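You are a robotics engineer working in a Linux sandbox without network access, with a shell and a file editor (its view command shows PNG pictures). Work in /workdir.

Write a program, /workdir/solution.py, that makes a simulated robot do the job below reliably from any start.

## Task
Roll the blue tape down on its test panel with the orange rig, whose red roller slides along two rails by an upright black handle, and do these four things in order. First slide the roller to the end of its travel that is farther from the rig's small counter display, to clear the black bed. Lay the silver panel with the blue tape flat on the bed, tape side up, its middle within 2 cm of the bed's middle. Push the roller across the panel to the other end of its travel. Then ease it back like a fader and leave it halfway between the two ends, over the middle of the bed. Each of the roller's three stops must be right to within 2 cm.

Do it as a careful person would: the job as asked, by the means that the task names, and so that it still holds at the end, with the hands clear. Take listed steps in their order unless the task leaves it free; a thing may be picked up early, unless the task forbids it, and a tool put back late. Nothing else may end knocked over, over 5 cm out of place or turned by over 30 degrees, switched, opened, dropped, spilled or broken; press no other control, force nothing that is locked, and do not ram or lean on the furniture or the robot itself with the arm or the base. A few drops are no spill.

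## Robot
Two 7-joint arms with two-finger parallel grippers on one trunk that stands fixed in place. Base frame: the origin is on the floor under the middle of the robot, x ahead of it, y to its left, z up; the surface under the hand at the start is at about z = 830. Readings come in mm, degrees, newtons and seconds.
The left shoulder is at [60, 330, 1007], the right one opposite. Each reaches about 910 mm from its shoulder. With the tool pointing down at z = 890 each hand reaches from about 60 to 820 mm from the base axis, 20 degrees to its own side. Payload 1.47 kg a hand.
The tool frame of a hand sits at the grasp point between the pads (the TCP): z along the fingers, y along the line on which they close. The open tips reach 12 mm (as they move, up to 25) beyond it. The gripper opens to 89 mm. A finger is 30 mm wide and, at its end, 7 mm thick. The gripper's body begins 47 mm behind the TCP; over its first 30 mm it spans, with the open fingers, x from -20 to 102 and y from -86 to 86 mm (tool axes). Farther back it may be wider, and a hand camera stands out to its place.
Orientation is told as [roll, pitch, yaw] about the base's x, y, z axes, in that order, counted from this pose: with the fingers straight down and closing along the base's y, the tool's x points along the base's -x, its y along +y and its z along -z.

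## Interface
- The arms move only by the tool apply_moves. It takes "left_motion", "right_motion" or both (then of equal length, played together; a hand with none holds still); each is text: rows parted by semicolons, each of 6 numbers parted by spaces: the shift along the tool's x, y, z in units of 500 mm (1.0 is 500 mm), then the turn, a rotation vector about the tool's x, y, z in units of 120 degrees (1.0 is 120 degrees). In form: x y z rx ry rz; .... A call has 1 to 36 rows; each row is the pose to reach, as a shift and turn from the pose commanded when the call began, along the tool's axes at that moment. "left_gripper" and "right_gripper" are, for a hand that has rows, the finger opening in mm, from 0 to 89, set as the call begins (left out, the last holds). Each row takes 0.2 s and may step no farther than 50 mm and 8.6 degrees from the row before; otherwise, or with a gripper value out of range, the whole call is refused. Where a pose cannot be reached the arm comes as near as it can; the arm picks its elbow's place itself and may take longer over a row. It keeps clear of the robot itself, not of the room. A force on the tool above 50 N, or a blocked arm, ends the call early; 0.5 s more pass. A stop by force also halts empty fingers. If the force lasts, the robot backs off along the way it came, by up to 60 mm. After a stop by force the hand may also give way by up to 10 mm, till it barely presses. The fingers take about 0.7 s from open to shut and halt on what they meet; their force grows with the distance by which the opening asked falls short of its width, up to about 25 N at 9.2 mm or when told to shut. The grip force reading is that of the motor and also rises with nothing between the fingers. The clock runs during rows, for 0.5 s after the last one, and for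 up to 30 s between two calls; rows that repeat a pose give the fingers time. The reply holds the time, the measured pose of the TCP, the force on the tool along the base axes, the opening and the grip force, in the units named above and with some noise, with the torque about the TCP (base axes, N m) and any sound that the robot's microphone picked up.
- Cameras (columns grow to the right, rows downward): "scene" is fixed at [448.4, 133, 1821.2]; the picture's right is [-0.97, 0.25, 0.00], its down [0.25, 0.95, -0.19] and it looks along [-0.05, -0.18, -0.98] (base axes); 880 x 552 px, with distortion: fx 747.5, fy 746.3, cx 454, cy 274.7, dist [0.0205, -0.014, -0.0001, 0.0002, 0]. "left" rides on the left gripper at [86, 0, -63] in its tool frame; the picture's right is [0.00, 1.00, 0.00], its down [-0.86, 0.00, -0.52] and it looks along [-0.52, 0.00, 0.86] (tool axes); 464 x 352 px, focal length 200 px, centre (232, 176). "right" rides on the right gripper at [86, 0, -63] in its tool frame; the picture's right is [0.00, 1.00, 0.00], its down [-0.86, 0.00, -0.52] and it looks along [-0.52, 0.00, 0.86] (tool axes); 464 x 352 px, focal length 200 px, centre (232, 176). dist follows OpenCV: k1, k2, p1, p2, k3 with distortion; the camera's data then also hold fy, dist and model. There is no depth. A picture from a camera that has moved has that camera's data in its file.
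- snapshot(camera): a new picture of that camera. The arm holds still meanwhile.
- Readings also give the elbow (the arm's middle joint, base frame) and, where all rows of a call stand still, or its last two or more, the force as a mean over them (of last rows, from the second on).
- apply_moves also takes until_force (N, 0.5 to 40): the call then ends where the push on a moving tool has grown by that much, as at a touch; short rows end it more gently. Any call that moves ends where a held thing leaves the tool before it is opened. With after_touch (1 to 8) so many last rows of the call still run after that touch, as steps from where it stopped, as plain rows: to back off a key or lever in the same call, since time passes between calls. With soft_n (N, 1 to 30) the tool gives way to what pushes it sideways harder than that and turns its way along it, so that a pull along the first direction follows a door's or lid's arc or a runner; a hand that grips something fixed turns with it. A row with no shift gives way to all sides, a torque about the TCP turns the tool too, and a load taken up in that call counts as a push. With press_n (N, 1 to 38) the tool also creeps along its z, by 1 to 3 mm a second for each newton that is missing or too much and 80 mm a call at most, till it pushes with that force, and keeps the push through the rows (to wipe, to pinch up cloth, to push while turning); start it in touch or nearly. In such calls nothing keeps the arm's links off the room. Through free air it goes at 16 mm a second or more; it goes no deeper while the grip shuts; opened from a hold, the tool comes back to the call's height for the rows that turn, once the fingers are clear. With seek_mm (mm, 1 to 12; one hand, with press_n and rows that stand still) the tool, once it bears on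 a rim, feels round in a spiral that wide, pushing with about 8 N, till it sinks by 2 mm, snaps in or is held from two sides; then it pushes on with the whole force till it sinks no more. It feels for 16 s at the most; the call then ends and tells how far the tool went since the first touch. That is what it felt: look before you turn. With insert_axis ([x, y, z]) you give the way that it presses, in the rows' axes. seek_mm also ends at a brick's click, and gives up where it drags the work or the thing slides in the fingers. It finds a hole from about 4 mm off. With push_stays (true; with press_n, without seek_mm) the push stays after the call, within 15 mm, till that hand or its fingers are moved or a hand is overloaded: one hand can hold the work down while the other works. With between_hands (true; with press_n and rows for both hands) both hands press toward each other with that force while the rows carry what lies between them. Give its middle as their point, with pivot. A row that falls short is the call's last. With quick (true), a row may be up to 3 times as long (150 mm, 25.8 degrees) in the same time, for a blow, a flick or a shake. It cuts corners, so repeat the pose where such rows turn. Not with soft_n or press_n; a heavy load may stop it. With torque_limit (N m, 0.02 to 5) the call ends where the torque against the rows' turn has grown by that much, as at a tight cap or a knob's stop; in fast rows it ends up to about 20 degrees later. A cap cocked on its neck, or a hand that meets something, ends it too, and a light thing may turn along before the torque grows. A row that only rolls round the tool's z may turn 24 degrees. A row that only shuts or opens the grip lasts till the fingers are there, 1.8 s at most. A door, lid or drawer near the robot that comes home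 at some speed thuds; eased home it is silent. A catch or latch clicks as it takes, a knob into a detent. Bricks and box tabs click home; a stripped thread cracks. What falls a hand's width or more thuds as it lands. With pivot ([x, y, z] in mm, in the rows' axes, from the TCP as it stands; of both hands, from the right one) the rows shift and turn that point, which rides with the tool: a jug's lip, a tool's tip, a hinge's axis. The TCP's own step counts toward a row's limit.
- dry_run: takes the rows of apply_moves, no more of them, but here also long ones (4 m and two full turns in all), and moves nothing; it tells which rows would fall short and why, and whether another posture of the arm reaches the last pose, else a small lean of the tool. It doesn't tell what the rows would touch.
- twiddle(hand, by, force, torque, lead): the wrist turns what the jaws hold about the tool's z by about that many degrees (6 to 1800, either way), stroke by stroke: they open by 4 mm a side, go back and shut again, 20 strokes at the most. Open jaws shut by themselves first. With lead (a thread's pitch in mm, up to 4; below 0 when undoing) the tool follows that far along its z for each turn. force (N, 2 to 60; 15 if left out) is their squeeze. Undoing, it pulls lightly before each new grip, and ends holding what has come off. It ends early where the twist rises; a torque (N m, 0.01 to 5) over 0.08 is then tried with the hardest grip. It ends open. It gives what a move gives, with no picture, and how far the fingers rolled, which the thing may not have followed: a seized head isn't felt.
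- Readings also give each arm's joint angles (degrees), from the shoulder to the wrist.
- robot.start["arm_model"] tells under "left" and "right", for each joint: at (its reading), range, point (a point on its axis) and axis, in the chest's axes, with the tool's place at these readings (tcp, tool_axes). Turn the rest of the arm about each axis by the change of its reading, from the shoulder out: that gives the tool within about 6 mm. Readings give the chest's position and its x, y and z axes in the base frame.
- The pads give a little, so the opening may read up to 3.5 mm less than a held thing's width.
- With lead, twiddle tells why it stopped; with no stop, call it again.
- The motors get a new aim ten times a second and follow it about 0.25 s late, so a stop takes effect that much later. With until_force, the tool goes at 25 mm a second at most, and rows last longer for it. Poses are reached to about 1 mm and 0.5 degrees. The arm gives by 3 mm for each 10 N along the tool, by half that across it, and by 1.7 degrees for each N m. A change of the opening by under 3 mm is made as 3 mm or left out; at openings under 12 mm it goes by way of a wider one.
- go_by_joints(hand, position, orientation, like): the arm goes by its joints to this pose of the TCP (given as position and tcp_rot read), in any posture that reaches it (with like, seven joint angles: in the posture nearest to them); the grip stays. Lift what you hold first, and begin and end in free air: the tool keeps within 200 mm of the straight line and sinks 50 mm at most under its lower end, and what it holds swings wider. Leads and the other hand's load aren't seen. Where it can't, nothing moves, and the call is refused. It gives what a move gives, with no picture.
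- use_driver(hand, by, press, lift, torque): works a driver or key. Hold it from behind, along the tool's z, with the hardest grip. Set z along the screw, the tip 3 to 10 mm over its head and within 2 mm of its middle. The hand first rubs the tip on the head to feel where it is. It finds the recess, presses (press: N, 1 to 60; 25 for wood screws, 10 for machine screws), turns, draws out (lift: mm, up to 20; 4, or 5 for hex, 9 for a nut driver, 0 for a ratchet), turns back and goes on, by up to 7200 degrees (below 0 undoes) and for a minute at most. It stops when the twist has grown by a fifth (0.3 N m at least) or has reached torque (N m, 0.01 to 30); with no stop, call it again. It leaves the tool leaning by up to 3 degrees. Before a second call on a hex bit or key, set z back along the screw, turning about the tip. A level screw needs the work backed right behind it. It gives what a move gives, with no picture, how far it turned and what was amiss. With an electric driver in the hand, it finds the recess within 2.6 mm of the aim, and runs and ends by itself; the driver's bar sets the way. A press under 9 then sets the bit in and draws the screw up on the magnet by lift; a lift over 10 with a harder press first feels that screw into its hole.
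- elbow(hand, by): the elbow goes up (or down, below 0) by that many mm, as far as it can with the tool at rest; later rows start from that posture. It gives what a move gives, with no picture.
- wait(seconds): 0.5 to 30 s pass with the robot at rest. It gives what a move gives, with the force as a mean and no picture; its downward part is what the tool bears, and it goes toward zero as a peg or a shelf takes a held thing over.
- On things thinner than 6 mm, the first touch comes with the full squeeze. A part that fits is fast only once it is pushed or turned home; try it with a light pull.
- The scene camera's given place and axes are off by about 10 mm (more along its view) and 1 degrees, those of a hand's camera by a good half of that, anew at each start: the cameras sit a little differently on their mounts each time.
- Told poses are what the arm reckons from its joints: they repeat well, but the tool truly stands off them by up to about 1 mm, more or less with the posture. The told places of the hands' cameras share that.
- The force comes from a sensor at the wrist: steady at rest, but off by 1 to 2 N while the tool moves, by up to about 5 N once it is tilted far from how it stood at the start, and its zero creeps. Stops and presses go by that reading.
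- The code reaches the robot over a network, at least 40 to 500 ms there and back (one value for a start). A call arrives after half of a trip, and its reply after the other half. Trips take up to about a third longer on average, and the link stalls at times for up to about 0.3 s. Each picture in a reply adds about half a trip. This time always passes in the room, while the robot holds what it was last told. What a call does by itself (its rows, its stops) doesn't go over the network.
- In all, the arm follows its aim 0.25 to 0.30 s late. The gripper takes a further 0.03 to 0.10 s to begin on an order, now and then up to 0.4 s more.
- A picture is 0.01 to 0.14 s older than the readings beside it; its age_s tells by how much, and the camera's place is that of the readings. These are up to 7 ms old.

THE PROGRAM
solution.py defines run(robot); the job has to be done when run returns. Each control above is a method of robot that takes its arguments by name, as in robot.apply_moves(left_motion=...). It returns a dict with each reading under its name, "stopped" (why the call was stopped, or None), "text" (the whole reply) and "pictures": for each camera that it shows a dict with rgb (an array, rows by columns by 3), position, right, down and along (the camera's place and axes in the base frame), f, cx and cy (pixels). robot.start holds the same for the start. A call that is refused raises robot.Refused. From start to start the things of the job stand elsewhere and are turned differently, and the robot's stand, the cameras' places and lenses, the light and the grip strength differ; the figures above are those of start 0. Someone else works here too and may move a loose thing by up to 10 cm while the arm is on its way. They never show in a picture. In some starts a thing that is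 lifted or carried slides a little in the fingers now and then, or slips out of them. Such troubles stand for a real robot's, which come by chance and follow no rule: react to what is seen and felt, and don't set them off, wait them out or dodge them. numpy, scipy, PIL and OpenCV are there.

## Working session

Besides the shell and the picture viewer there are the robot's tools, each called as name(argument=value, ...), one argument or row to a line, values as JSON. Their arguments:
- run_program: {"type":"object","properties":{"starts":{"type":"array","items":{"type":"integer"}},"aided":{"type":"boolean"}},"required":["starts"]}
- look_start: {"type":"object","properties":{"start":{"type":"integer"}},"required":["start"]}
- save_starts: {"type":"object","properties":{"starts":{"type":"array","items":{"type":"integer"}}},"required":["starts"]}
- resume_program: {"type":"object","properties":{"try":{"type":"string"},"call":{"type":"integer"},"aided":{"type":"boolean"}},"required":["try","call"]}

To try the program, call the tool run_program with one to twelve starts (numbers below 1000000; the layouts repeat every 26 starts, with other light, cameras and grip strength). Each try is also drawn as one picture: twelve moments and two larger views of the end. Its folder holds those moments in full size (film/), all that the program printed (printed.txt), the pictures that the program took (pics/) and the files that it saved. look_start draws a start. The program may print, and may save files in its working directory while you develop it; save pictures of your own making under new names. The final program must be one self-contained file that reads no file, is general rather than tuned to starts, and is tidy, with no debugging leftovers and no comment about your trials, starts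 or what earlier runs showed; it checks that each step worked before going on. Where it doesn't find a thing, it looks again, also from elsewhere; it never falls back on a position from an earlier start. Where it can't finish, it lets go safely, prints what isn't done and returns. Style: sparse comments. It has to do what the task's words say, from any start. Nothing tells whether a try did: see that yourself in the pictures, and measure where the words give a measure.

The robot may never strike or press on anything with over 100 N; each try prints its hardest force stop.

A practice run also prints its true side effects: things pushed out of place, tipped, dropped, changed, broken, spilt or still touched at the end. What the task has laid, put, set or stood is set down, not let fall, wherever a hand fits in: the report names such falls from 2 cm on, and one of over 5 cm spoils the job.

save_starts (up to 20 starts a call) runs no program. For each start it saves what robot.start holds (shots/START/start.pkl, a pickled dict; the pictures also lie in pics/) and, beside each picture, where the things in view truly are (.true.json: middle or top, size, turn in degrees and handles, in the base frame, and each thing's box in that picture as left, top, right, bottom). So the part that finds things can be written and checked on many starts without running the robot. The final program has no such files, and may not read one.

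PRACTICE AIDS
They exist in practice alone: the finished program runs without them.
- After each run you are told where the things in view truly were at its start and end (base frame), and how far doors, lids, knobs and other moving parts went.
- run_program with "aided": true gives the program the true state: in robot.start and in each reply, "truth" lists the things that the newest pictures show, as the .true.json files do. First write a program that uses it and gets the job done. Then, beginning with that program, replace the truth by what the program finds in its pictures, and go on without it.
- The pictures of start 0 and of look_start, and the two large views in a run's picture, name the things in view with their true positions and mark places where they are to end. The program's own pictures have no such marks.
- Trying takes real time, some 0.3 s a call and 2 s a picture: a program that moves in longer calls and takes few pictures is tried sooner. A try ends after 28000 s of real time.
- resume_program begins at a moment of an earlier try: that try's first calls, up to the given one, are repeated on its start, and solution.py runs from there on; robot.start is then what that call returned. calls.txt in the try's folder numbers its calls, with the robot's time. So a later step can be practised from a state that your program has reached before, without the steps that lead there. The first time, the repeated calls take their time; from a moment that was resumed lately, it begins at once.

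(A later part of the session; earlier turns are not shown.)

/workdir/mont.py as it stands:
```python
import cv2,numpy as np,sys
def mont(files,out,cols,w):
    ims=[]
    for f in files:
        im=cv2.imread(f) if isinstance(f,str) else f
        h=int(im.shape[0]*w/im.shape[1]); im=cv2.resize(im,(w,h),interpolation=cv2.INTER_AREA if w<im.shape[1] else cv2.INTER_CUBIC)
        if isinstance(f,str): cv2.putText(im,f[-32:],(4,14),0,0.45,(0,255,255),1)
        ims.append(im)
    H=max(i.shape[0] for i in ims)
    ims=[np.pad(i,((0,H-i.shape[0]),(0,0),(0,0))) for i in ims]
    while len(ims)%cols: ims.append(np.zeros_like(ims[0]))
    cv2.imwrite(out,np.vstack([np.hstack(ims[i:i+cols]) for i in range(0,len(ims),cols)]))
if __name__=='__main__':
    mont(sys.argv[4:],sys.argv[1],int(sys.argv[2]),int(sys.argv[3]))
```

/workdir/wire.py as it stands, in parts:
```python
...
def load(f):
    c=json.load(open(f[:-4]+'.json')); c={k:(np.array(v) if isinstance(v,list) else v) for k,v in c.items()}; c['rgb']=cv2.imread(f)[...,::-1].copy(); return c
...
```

```bash
cd /workdir; sed -n '/^near/,$p' runs/011_start2/log.txt | cut -c1-330 | sed 's/ J \[[^]]*\]//'
```

```text
near [ 530.1 -128.9  855. ] -0.35572034148072534 [98, 100, 100, 100, 92, 90, 45] [-3.9  3.   6.9  0.5  0.1 -0.1]
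47.0 left [ 400.9    1.9 1105. ] -> [ 400.9    1.8 1105.6] [0.0, 15.1, 89.7] F [0.3, 0.8, -0.1] w 88.9 None []
truth [([389.0, 183.0, 831.0], -89.0, 0)]
panel [391.  185.9 833. ] 0.7154088020324707
49.1 left [391.  185.9 959.7] -> [391.5 186.3 959.6] [-0.3, 0.1, 90.4] F [-0.2, 0.4, 0.1] w 66.1 None []
truth [([389.0, 183.0, 831.0], -89.0, 0), ([650.0, 458.0, 831.0], -90.0, 0)]
panel [389.8 184.8 833. ] 0.9465451240539551
50.6 left [389.8 184.8 864.7] -> [389.  184.7 865.5] [0.3, -0.2, 91.1] F [0.3, 0.1, 0.0] w 66.1 None []
truth [([365.0, 132.0, 831.0], -88.0, 0)]
panel [367.7 142.3 833. ] 1.4529659748077393
52.0 left [389.  184.7 985. ] -> [389.4 185.4 984.5] [0.0, -0.1, 91.1] F [-0.2, 0.4, -0.1] w 66.1 None []
53.9 left [ 400.9    1.9 1105. ] -> [ 401.6    0.6 1104.3] [0.2, 14.6, 89.5] F [0.7, 0.6, -0.1] w 66.1 None []
truth [([351.0, 101.0, 831.0], -88.0, 0)]
panel [350.7 104.4 833. ] 1.3099853992462158
55.8 left [350.7 104.4 959.7] -> [350.2 104.3 959. ] [-0.1, 0.4, 91.5] F [-0.1, 0.4, 0.2] w 66.1 None []
truth [([351.0, 101.0, 831.0], -88.0, 0)]
panel [351.8 102.5 833. ] 1.8296464681625366
57.2 left [351.8 102.5 864.7] -> [351.8 101.9 865.2] [0.5, -0.2, 92.0] F [0.2, 0.6, 0.5] w 66.1 None []
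truth [([351.0, 101.0, 831.0], -88.0, 0)]
panel [352.1 102.5 833. ] 1.9080287218093872
58.3 left [352.1 102.5 856.7] -> [350.8 102.8 856.8] [-0.2, -0.1, 92.0] F [0.3, 0.3, 0.5] w 66.1 None []
59.8 left [352.1 102.5 843.7] -> [352.8 102.8 849.9] [-0.2, -0.1, 92.0] F [0.9, 0.6, 1.1] w 66.1 stopped in row 4 (left hand): the force on the tool changed by as much as was asked; the commanded pose now lies on the row's line, as far along as the tool got []
truth [([351.0, 101.0, 831.0], -88.0, 0)]
61.6 left None -> [352.3 102.7 852.9] [0.0, 0.1, 91.7] F [-1.8, 1.4, 3.9] w 50.0 None []
62.9 left [352.3 102.7 862.9] -> [353.1 102.  862.5] [0.0, 0.1, 91.7] F [0.1, 0.6, -1.4] w 50.0 None []
64.2 left [403.5 102.4 862.9] -> [403.2 102.8 863.1] [-0.4, 0.0, 89.9] F [0.0, 0.3, -1.3] w 50.0 None []
67.3 left [ 402.1 -128.2  862.9] -> [ 401.4 -127.9  862.6] [0.0, 0.1, 89.4] F [0.4, 0.4, -1.1] w 50.0 None []
truth [([401.0, -129.0, 842.0], -90.0, 0)]
held [-127.5    1.2  -12.3] -0.5651321411132812
68.7 left [ 402.1 -129.1  887.9] -> [ 401.3 -129.5  888.8] [0.3, -0.1, 89.9] F [0.2, 0.1, -1.3] w 50.0 None []
70.3 left [ 495.  -129.7  887.9] -> [ 494.  -130.1  888.1] [0.0, 0.1, 89.4] F [0.5, 0.4, 0.4] w 0.0 stopped in row 5 (left hand): the held thing left the tool; the commanded pose is now the measured one []
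71.6 left [ 494.  -130.1  985. ] -> [ 494.  -129.7  984.7] [0.0, 0.1, 89.5] F [0.3, 0.3, -0.4] w 0.0 None []
73.7 left [ 400.9    1.9 1105. ] -> [ 400.6    2.2 1105.6] [0.1, 15.0, 89.7] F [0.4, 0.4, 0.2] w 0.0 None []
truth [([444.0, -128.0, 831.0], -90.0, 0)]
panel [ 443.5 -125.2  833. ] -0.5965728759765625
76.3 left [ 443.5 -125.2  959.7] -> [ 444.8 -125.2  960.3] [0.0, -0.1, 89.4] F [0.1, 0.4, -0.1] w 66.1 None []
truth [([444.0, -128.0, 831.0], -90.0, 0)]
panel [ 444.9 -126.2  833. ] -0.6476898193359375
77.8 left [ 444.9 -126.2  864.7] -> [ 446.9 -126.   869.6] [-0.7, 0.1, 89.6] F [1.4, 1.9, 6.9] w 67.2 None []
79.9 left [ 446.9 -126.   985. ] -> [ 445.4 -126.9  978.4] [-0.1, 0.0, 89.3] F [0.2, 0.2, 0.3] w 66.1 None []
81.7 left [ 400.9    1.9 1105. ] -> [ 400.9    2.1 1104.9] [-0.1, 15.2, 89.4] F [0.3, 1.0, -0.2] w 66.1 None []
truth [([444.0, -128.0, 831.0], -90.0, 0)]
panel [ 443.7 -126.3  833. ] -0.8110504150390625
84.5 left [ 443.7 -126.3  959.7] -> [ 444.7 -125.6  961.1] [0.0, -0.3, 89.4] F [0.0, 0.6, -0.1] w 66.1 None []
truth [([444.0, -128.0, 831.0], -90.0, 0)]
panel [ 444.7 -126.3  833. ] -0.7133712768554688
86.2 left [ 444.7 -126.3  864.7] -> [ 443.7 -126.5  871.7] [0.2, -0.1, 89.4] F [-0.9, 1.0, 1.8] w 66.5 stopped in row 3 (left hand): the force on the tool passed its limit at 50 N (the readings are from after the stop); the commanded pose is now the measured one []
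88.3 left [ 443.7 -126.5  985. ] -> [ 443.9 -127.5  983.6] [0.4, -0.2, 89.4] F [-0.1, 0.4, -0.2] w 66.1 None []
90.1 left [ 400.9    1.9 1105. ] -> [ 400.8    3.4 1104.9] [-0.1, 15.0, 89.5] F [0.3, 1.0, -0.3] w 66.1 None []
truth [([444.0, -128.0, 831.0], -90.0, 0)]
panel [ 443.8 -125.9  833. ] -0.8257980346679688
92.9 left [ 443.8 -125.9  959.7] -> [ 444.6 -126.1  960.5] [0.3, 0.3, 89.4] F [-0.2, 0.4, -0.1] w 66.1 None []
truth [([444.0, -128.0, 831.0], -90.0, 0)]
panel [ 444.7 -125.7  833. ] -0.6631622314453125
94.6 left [ 444.7 -125.7  864.7] -> [ 447.7 -125.3  869.8] [-0.8, -0.1, 89.4] F [0.7, 2.0, 6.8] w 67.2 None []
95.9 left [ 447.7 -125.3  985. ] -> [ 445.9 -124.8  978.6] [0.0, -0.2, 89.1] F [-0.4, 0.7, -1.0] w 66.1 None []
97.6 left [ 400.9    1.9 1105. ] -> [ 400.4    1.2 1105. ] [-0.1, 15.2, 89.6] F [0.3, 0.6, -0.6] w 66.1 None []
truth [([444.0, -128.0, 831.0], -90.0, 0)]
panel [ 444.6 -125.9  833. ] -1.6530380249023438
99.6 left [ 444.6 -125.9  959.7] -> [ 445.2 -125.5  959.2] [-0.2, -0.3, 88.5] F [0.2, 0.4, -0.2] w 66.1 None []
truth [([444.0, -128.0, 831.0], -90.0, 0)]
panel [ 444.8 -126.6  833. ] -0.7310409545898438
101.0 left [ 444.8 -126.6  864.7] -> [ 447.2 -126.8  869.9] [-0.4, 0.1, 89.1] F [1.1, 2.2, 5.9] w 67.2 None []
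102.3 left [ 447.2 -126.8  985. ] -> [ 445.6 -126.6  980.2] [0.2, 0.1, 89.0] F [-0.3, 0.5, -0.7] w 66.1 None []
```

View /workdir/runs/011_start2/film.png

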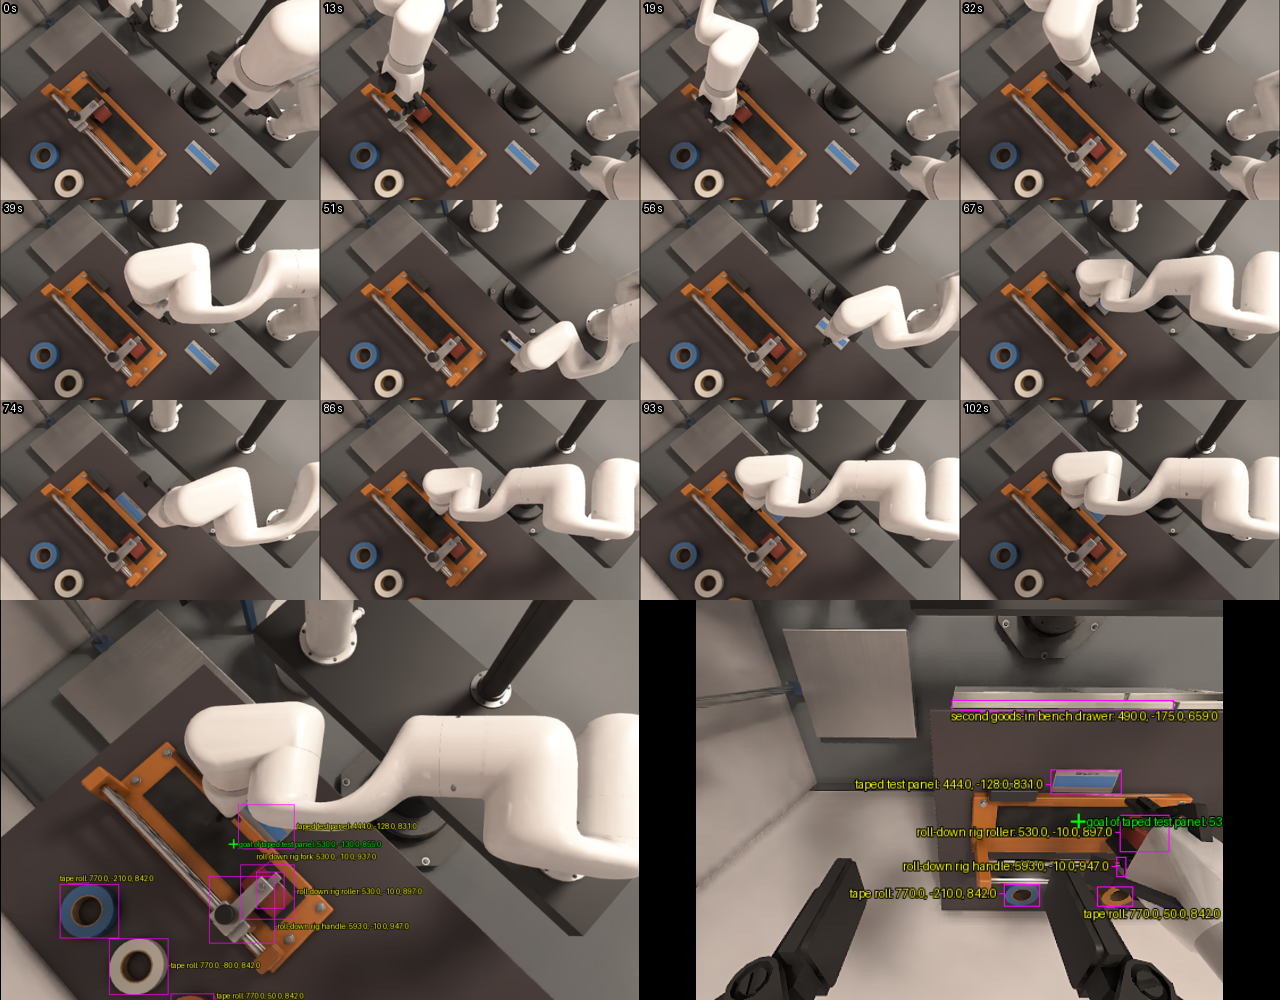

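```bash
cd /workdir; for s in 3 9; do echo == $s; sed -n '/^near/,$p' runs/011_start$s/log.txt | grep -v right | grep -v "the roller" | cut -c1-230 | sed 's/ J \[[^]]*\]//' | grep -v "truth \[\]"; done; grep -h "^near" runs/011_*/log.txt; grep -h "^held" runs/011_*/log.txt
```

```text
== 3
near [ 529.8 -129.5  855. ] -0.07447288722891506 [97, 101, 100, 100, 92, 91, 39] [ 5.1  1.7 -0.4 -0.4  0.   0.9]
51.1 left [ 399.9    0.7 1105. ] -> [ 399.6    0.8 1105.1] [-0.1, 14.9, 90.1] F [-0.8, 0.2, 0.3] w 88.8 None []
truth [([492.0, 253.0, 831.0], -89.0, 0)]
panel [493.4 256.2 833. ] 0.7859548926353455
53.9 left [493.4 256.2 959.7] -> [493.5 255.7 959.7] [0.0, 0.2, 90.7] F [0.3, -0.4, 0.3] w 65.9 None []
truth [([492.0, 253.0, 831.0], -89.0, 0), ([530.0, 500.0, 831.0], -90.0, 0), ([630.0, 500.0, 831.0], -90.0, 0)]
panel [492.2 252.6 833. ] 1.0635995864868164
55.8 left [492.2 252.6 864.7] -> [493.3 252.5 865. ] [-0.1, -0.3, 91.1] F [-0.2, -0.6, 0.3] w 65.9 None []
truth [([492.0, 253.0, 831.0], -89.0, 0), ([530.0, 500.0, 831.0], -90.0, 0)]
panel [491.9 252.1 833. ] 1.0373926162719727
57.2 left [491.9 252.1 856.7] -> [491.2 252.6 855.9] [0.2, 0.1, 91.2] F [0.7, -0.2, 0.3] w 65.9 None []
58.9 left [491.9 252.1 843.7] -> [492.6 252.1 849.7] [0.1, 0.1, 91.1] F [0.2, -0.6, 0.4] w 65.9 stopped in row 4 (left hand): the force on the tool changed by as much as was asked; the
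truth [([492.0, 253.0, 831.0], -89.0, 0)]
61.1 left None -> [492.3 251.6 852.9] [0.0, 0.1, 90.8] F [1.3, -0.8, 2.2] w 50.0 None []
62.5 left [492.3 251.6 862.9] -> [491.5 251.8 861.6] [0.0, 0.1, 90.8] F [0.4, -0.6, -1.7] w 50.0 None []
64.4 left [402.3 251.7 862.9] -> [402.3 251.6 862.9] [-0.1, -0.3, 89.8] F [0.7, -0.1, -1.7] w 50.0 None []
66.3 left [ 401.8 -129.3  862.9] -> [402.9 136.1 863.6] [0.1, -0.4, 90.1] F [0.3, -0.4, -0.1] w 3.2 stopped in row 7 (left hand): the held thing left the tool; the commanded pose is 
67.9 left [402.9 136.1 985. ] -> [402.7 136.8 984.8] [-0.1, -0.2, 90.0] F [0.6, -0.6, -0.7] w 0.0 None []
69.7 left [ 399.9    0.7 1105. ] -> [ 400.3   -0.2 1104.6] [0.2, 14.8, 90.3] F [0.1, 0.0, 0.3] w 0.0 None []
truth [([403.0, 200.0, 831.0], -90.0, 0)]
71.8 left [ 430.1  150.7 1105. ] -> [ 430.6  151.2 1104.9] [0.1, 10.1, 89.7] F [-0.2, -0.4, 0.5] w 0.0 None []
truth [([403.0, 200.0, 831.0], -90.0, 0)]
panel [403.3 200.4 833. ] -0.47565460205078125
73.8 left [403.3 200.4 959.7] -> [403.8 200.4 959.5] [-0.2, -0.2, 89.6] F [0.3, -0.4, -0.1] w 65.9 None []
truth [([403.0, 200.0, 831.0], -90.0, 0), ([530.0, 500.0, 831.0], -90.0, 0)]
panel [402.7 199.7 833. ] -0.3822174072265625
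75.7 left [402.7 199.7 864.7] -> [402.2 199.  864.6] [0.2, 0.3, 89.7] F [0.5, -0.2, -0.2] w 65.9 None []
truth [([403.0, 200.0, 831.0], -90.0, 0)]
panel [402.7 199.1 833. ] -0.16352081298828125
77.2 left [402.7 199.1 856.7] -> [403.3 198.7 856.7] [-0.2, -0.2, 89.6] F [0.3, -0.8, -0.3] w 65.9 None []
78.8 left [402.7 199.1 843.7] -> [402.9 199.2 849.8] [-0.1, -0.1, 89.7] F [0.7, -0.2, 0.0] w 65.9 stopped in row 4 (left hand): the force on the tool changed by as much as was asked;
truth [([403.0, 200.0, 831.0], -90.0, 0)]
81.0 left None -> [403.3 199.2 852.9] [0.0, 0.0, 89.7] F [0.9, -1.6, 2.2] w 50.0 None []
82.5 left [403.3 199.2 862.9] -> [402.5 199.5 862.1] [-0.1, 0.0, 89.7] F [0.2, -0.3, -1.3] w 50.0 None []
83.5 left [402.2 199.2 862.9] -> [402.8 199.5 862.7] [-0.1, 0.0, 90.2] F [0.5, -0.3, -1.5] w 50.0 None []
87.7 left [ 401.8 -129.3  862.9] -> [ 400.5 -130.1  862.9] [0.0, -0.1, 89.7] F [0.4, -0.2, -1.5] w 50.0 None []
truth [([401.0, -129.0, 842.0], -90.0, 0)]
held [-129.3   -0.3  -12. ] -0.1072235107421875
89.6 left [ 401.8 -129.8  887.9] -> [ 402.2 -129.5  887.8] [0.0, 0.0, 89.8] F [0.3, 0.1, -1.8] w 50.0 None []
91.4 left [ 494.8 -129.9  887.9] -> [ 494.6 -129.9  887.5] [0.3, 0.4, 90.1] F [0.6, 0.1, -1.5] w 50.0 None []
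93.0 left [ 509.8 -130.   890.8] -> [ 510.3 -129.5  891. ] [-12.6, -0.1, 90.2] F [-0.8, -0.3, -1.7] w 50.0 None []
94.5 left [ 524.8 -130.   888.8] -> [ 524.5 -130.4  888.5] [-12.5, -0.1, 89.7] F [-0.5, -0.7, -1.9] w 50.0 None []
95.9 left [ 524.5 -130.4  874.5] -> [ 525.  -130.3  883.8] [-12.5, -0.1, 89.7] F [0.1, -0.4, 0.6] w 50.0 stopped in row 3 (left hand): the force on the tool changed by as much as was a
97.7 left None -> [ 524.9 -130.3  883.8] [-12.5, -0.1, 89.7] F [-0.5, -0.4, 0.3] w 57.5 None []
99.2 left [ 516.9 -130.3  895.8] -> [ 516.5 -129.8  895.5] [-12.5, -0.1, 89.7] F [-0.7, -0.6, 0.0] w 57.5 None []
100.6 left [ 479.8 -130.2  985. ] -> [ 479.7 -130.6  984.5] [-12.5, -0.1, 89.7] F [-0.5, -0.7, -0.4] w 57.5 None []
102.6 left [ 399.9    0.7 1105. ] -> [ 399.9    0.7 1106.3] [-0.2, 15.1, 90.0] F [-0.1, 0.0, 0.1] w 57.5 None []
truth [([531.0, -129.0, 856.0], -90.0, 0)]
panel [ 530.9 -129.9  858. ] -0.7372055053710938
104.0 left [ 399.9    0.7 1110. ] -> [ 399.8    0.4 1109.5] [-0.1, 15.0, 90.0] F [-0.4, -0.1, -0.2] w 57.5 None []
107.3 left [ 360.  300. 1180.] -> [ 360.3  300.  1180.6] [0.0, 0.0, -0.3] F [0.0, 0.0, -0.6] w 88.3 None []
truth [([531.0, -129.0, 856.0], -90.0, 0), ([530.0, 500.0, 831.0], -90.0, 0)]
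truth [([531.0, -130.0, 856.0], -90.0, 0), ([530.0, 500.0, 831.0], -90.0, 0)]
truth [([531.0, -130.0, 856.0], -90.0, 0), ([530.0, 500.0, 831.0], -90.0, 0)]
truth [([530.0, -129.0, 856.0], -90.0, 0), ([530.0, 500.0, 831.0], -90.0, 0)]
== 9
near [580.3 -79.8 855. ] -0.07238811139924384 [96, 100, 101, 100, 92, 90, 51] [ 1.6 -5.8  2.5 -0.8  0.9 -0.5]
46.8 left [ 450.5   50.3 1105. ] -> [ 450.    49.3 1104.9] [-0.1, 14.8, 89.8] F [0.0, 0.0, 0.1] w 88.9 None []
truth [([520.0, 224.0, 831.0], -89.0, 0)]
panel [521.1 225.3 833. ] 1.3228007555007935
49.0 left [521.1 225.3 959.7] -> [520.6 226.  960.3] [0.6, 0.1, 91.4] F [-0.4, 0.1, 0.2] w 66.0 None []
truth [([520.0, 224.0, 831.0], -89.0, 0), ([632.0, 550.0, 831.0], -90.0, 0), ([732.0, 550.0, 831.0], -90.0, 0)]
panel [521.4 224.1 833. ] 0.8554210066795349
50.8 left [521.4 224.1 864.7] -> [522.4 224.4 864.8] [-0.4, -0.3, 90.9] F [0.0, 0.3, 0.0] w 66.0 None []
truth [([584.0, 226.0, 831.0], -89.0, 0)]
52.7 left [522.4 224.4 985. ] -> [521.9 224.5 985.7] [-0.5, -0.2, 91.0] F [0.2, 0.0, 0.0] w 66.0 None []
54.8 left [ 450.5   50.3 1105. ] -> [ 449.7   49.3 1104.6] [0.1, 14.7, 89.7] F [-0.4, -0.2, 0.2] w 66.0 None []
truth [([584.0, 226.0, 831.0], -89.0, 0)]
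panel [584.4 226.  833. ] 0.8631366491317749
58.2 left [584.4 226.  959.7] -> [584.4 225.5 959.3] [0.1, 0.3, 90.7] F [-0.1, 0.2, 0.1] w 66.0 None []
truth [([584.0, 226.0, 831.0], -89.0, 0), ([632.0, 550.0, 831.0], -90.0, 0), ([732.0, 550.0, 831.0], -90.0, 0)]
panel [584.9 226.4 833. ] 0.8834255337715149
59.9 left [584.9 226.4 864.7] -> [585.7 227.1 864.4] [0.1, -0.2, 91.1] F [-0.2, 0.0, 0.4] w 66.0 None []
truth [([584.0, 226.0, 831.0], -89.0, 0)]
panel [585.1 225.8 833. ] 0.9369581937789917
61.9 left [585.1 225.8 856.7] -> [584.7 226.2 856. ] [-0.3, 0.1, 91.1] F [-0.1, 0.0, 0.2] w 66.0 None []
63.4 left [585.1 225.8 843.7] -> [585.2 226.  849.7] [-0.3, 0.1, 91.1] F [-0.4, 0.3, 0.8] w 66.0 stopped in row 4 (left hand): the force on the tool changed by as much as was asked; 
truth [([584.0, 226.0, 831.0], -89.0, 0)]
65.6 left None -> [585.4 226.1 852.8] [0.0, 0.0, 90.6] F [0.8, -0.9, 2.8] w 49.9 None []
67.0 left [585.4 226.1 862.8] -> [585.1 226.2 861.6] [0.0, 0.0, 90.6] F [0.0, 0.1, -1.5] w 49.9 None []
69.1 left [452.7 226.3 862.8] -> [452.8 225.2 863.5] [0.2, 0.4, 90.1] F [-0.1, 0.1, -1.4] w 49.9 None []
73.0 left [452.3 -79.7 862.8] -> [452.5 -79.9 860.5] [0.0, 0.0, 90.0] F [0.0, 0.0, -1.2] w 49.9 None []
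truth [([452.0, -79.0, 839.0], -90.0, 0)]
held [-126.4    1.5  -14.4] 0.23839572072029114
74.6 left [452.3 -81.4 887.9] -> [452.2 -80.9 888.2] [-0.3, -0.4, 90.0] F [0.0, 0.2, -1.4] w 49.9 None []
76.3 left [545.3 -81.5 887.9] -> [545.4 -82.  888.4] [0.0, -0.1, 90.0] F [-0.2, 0.1, -1.4] w 49.9 None []
78.0 left [560.4 -81.6 890.8] -> [560.5 -82.  890.5] [-12.4, 0.1, 89.9] F [0.1, 0.2, -1.3] w 49.9 None []
79.3 left [575.4 -81.6 888.8] -> [575.  -81.6 888.5] [-12.4, 0.1, 89.9] F [0.0, -0.1, -1.4] w 49.9 None []
80.6 left [575.  -81.6 874.5] -> [574.7 -80.9 883.5] [-12.3, 0.1, 89.9] F [0.5, -0.1, 0.1] w 49.9 stopped in row 3 (left hand): the force on the tool changed by as much as was asked; 
82.3 left None -> [574.6 -80.9 883.5] [-12.3, 0.1, 89.9] F [0.0, 0.1, 0.0] w 57.6 None []
83.7 left [566.6 -80.9 895.5] -> [567.1 -81.3 895.7] [-12.4, 0.1, 89.9] F [-0.1, 0.2, 0.0] w 57.6 None []
85.0 left [530.3 -80.8 985. ] -> [529.6 -80.  983.8] [-12.3, 0.1, 89.9] F [-0.2, 0.1, -0.7] w 57.6 None []
86.7 left [ 450.5   50.3 1105. ] -> [ 449.9   49.7 1104.9] [-0.4, 15.0, 89.6] F [0.0, -0.4, -0.4] w 57.6 None []
truth [([580.0, -81.0, 856.0], -90.0, 0)]
panel [579.9 -80.5 858. ] -0.2466888427734375
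87.9 left [ 449.9   49.7 1110. ] -> [ 450.6   50.2 1111.1] [-0.4, 14.9, 89.8] F [-0.2, 0.2, 0.2] w 57.6 None []
91.0 left [ 360.  300. 1180.] -> [ 361.3  300.6 1179.3] [-0.2, 0.2, -0.1] F [0.0, 0.2, 0.2] w 88.4 None []
truth [([580.0, -81.0, 856.0], -90.0, 0)]
truth [([580.0, -81.0, 856.0], -90.0, 0)]
truth [([580.0, -81.0, 856.0], -90.0, 0)]
truth [([580.0, -81.0, 856.0], -90.0, 0)]
near [ 530.9 -129.5  855. ] 0.5612846991274929 [98, 100, 100, 99, 92, 91, 51] [-6.8 -0.5 -4.3 -0.1  0.5  0.5]
near [478.1 -79.7 855. ] 0.40118949637000223 [99, 101, 100, 100, 92, 90, 26] [-4.5 -3.4  5.6 -0.4 -0.1  0.5]
near [ 480.7 -128.7  855. ] 0.48930007207726495 [99, 101, 101, 100, 92, 91, 41] [ 4.1  4.4  2.   0.4  0.5 -0.4]
near [479.  -80.7 855. ] -0.11468045874094462 [97, 100, 101, 100, 92, 91, 47] [-0.4  7.4  8.5 -0.4  0.1  0.5]
near [528.5 -78.8 855. ] 0.6298857907046196 [98, 100, 100, 100, 92, 90, 48] [-5.1 -1.4  6.2 -0.   0.1 -1.1]
near [ 530.1 -128.9  855. ] -0.35572034148072534 [98, 100, 100, 100, 92, 90, 45] [-3.9  3.   6.9  0.5  0.1 -0.1]
near [ 529.8 -129.5  855. ] -0.07447288722891506 [97, 101, 100, 100, 92, 91, 39] [ 5.1  1.7 -0.4 -0.4  0.   0.9]
near [ 527.9 -179.8  855. ] 0.09924509287995328 [97, 100, 100, 100, 92, 91, 50] [-0.1 -0.7 -0.1  0.2  1.   0.1]
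near [ 529.8 -130.5  855. ] -0.36602457040859715 [98, 100, 100, 100, 83, 90, 49] [-4.3  5.   6.3  0.   0.8  0.4]
near [ 478.2 -130.2  855. ] 0.2281895625350148 [98, 100, 101, 100, 92, 91, 50] [-2.9 -2.2 10.7  0.2  0.6 -0.6]
near [ 530.2 -129.4  855. ] -0.0006339289685294578 [98, 100, 100, 100, 92, 90, 51] [-3.6 -0.4  2.2  0.5  1.2 -0.4]
near [580.3 -79.8 855. ] -0.07238811139924384 [96, 100, 101, 100, 92, 90, 51] [ 1.6 -5.8  2.5 -0.8  0.9 -0.5]
held [-126.    -0.1  -11.4] 1.271041989326477
held [-130.8    1.1  -12.7] 0.01703871600329876
held [-126.1   -0.3  -11.6] 0.30198270082473755
held [-127.5    0.1  -12.5] -0.0569000244140625
held [-128.9   -0.2  -12.7] 1.232657551765442
held [-127.5    1.2  -12.3] -0.5651321411132812
held [-129.3   -0.3  -12. ] -0.1072235107421875
held [-127.5    0.6   -9.8] 0.20135420560836792
held [-124.4    1.   -11.3] -0.29241943359375
held [-128.     0.2  -12.1] 0.6214954257011414
held [-125.4    1.6  -12.5] 0.30787017941474915
held [-126.4    1.5  -14.4] 0.23839572072029114
```

```bash
cd /workdir; python3 - <<'E'
import json,glob,numpy as np
for s in range(26):
    th={}
    for f in glob.glob(f'shots/{s}/pics/*.true.json'):
        for t in json.load(open(f))['things']:
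            th.setdefault(t['name'],[]).append(t)
    bed=np.array(th['roll-down rig bed'][0]['top']) if 'roll-down rig bed' in th else None
    ps={tuple(t['centre']) for t in th.get('taped test panel',[])}
    print(s,bed,[tuple((np.array(p)-bed)[:2].astype(int).tolist()) for p in sorted(ps,key=lambda p:p[1])] if bed is not None else ps)
E
python3 - <<'E'
import pickle
s=pickle.load(open('/workdir/shots/0/start.pkl','rb'))
print([ (j['range']) for j in s['arm_model']['left']['joints']] if isinstance(s['arm_model']['left'],dict) and 'joints' in s['arm_model']['left'] else s['arm_model']['left'])
E
ls runs/011_start0/pics; ls runs/011_start9/pics
```

```text
0 [ 530. -130.  855.] [(-96, 299)]
1 [480. -80. 855.] [(-84, 312)]
2 [ 530. -130.  855.] [(-141, 313)]
3 [ 530. -130.  855.] [(-38, 383)]
4 [ 630. -130.  855.] [(-20, 342)]
5 [ 530. -180.  855.] [(-94, 299)]
6 [ 530. -130.  855.] [(-85, 263)]
7 [ 480. -130.  855.] [(-81, 344)]
8 [ 530. -130.  855.] [(-115, 382)]
9 [580. -80. 855.] [(-60, 304)]
10 [ 480. -130.  855.] [(-89, 348)]
11 [480. -80. 855.] [(-114, 338)]
12 [530. -80. 855.] [(-19, 308)]
13 [ 530. -130.  855.] [(-165, 385)]
14 [ 480. -130.  855.] [(-79, 319)]
15 [ 530. -130.  855.] [(-36, 349)]
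16 [ 480. -130.  855.] [(-97, 430)]
17 [ 580. -180.  855.] [(-88, 330)]
18 [ 530. -180.  855.] [(-118, 406)]
19 [530. -80. 855.] [(-35, 359)]
20 [ 480. -130.  855.] [(-28, 377)]
21 [ 580. -130.  855.] [(-70, 307)]
22 [530. -80. 855.] [(-28, 307)]
23 [530. -80. 855.] [(-29, 382)]
24 [480. -80. 855.] [(-104, 434)]
25 [ 580. -180.  855.] [(-40, 289)]
{'at': [28.56, -3.25, 10.71, 79.59, 0.71, 103.5, -140.65], 'range': [[-175.0, 175.0], [-116.0, 118.0], [-175.0, 175.0], [-3.0, 181.0], [-175.0, 175.0], [-95.0, 178.0], [-175.0, 175.0]], 'point': [[60.0, 330.0, 0.0], [60.0, 330.0, 0.0], [45.4, 337.9, 292.5], [86.0, 304.7, 295.5], [328.6, 104.3, 451.3], [328.6, 104.3, 451.3], [387.3, 55.8, 354.5]], 'axis': [[0.0, 0.0, -1.0], [0.4781, 0.8783, 0.0], [0.0497, -0.0271, -0.9984], [0.6328, 0.7742, 0.0105], [-0.751, 0.617, -0.2352], [0.6351, 0.7724, -0.0015], [-0.0005, 0.0024, 1.0]], 'slides': [False, False, False, False, False, False, False], 'tcp': [387.4, 55.5, 204.7], 'tool_axes': [[-1.0, 0.0013, -0.0005], [0.0013, 1.0, -0.0024], [0.0005, -0.0024, -1.0]]}
000_left.json
000_left.png
000_right.json
000_right.png
000_scene.json
000_scene.png
005_right.json
005_right.png
007_right.json
007_right.png
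009_right.json
009_right.png
010_right.json
010_right.png
021_right.json
021_right.png
027_left.json
027_left.png
029_left.json
029_left.png
032_left.json
032_left.png
034_left.json
034_left.png
036_left.json
036_left.png
038_left.json
038_left.png
042_left.json
042_left.png
048_left.json
048_left.png
061_left.json
061_left.png
066_right.json
066_right.png
077_right.json
077_right.png
078_right.json
078_right.png
088_right.json
088_right.png
000_left.json
000_left.png
000_right.json
000_right.png
000_scene.json
000_scene.png
005_right.json
005_right.png
007_right.json
007_right.png
009_right.json
009_right.png
010_right.json
010_right.png
022_right.json
022_right.png
027_left.json
027_left.png
029_left.json
029_left.png
032_left.json
032_left.png
034_left.json
034_left.png
036_left.json
036_left.png
039_left.json
039_left.png
042_left.json
042_left.png
045_left.json
045_left.png
047_left.json
047_left.png
051_left.json
051_left.png
057_left.json
057_left.png
070_left.json
070_left.png
075_right.json
075_right.png
085_right.json
085_right.png
086_right.json
086_right.png
096_right.json
096_right.png
```

```bash
cd /workdir; python3 mont.py my/m1.png 3 464 runs/011_start0/pics/{032_left,034_left,042_left,048_left,061_left}.png runs/011_start0/pics/{066,077,088}_right.png runs/011_start9/pics/096_right.png
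```

```text
(no output)
```

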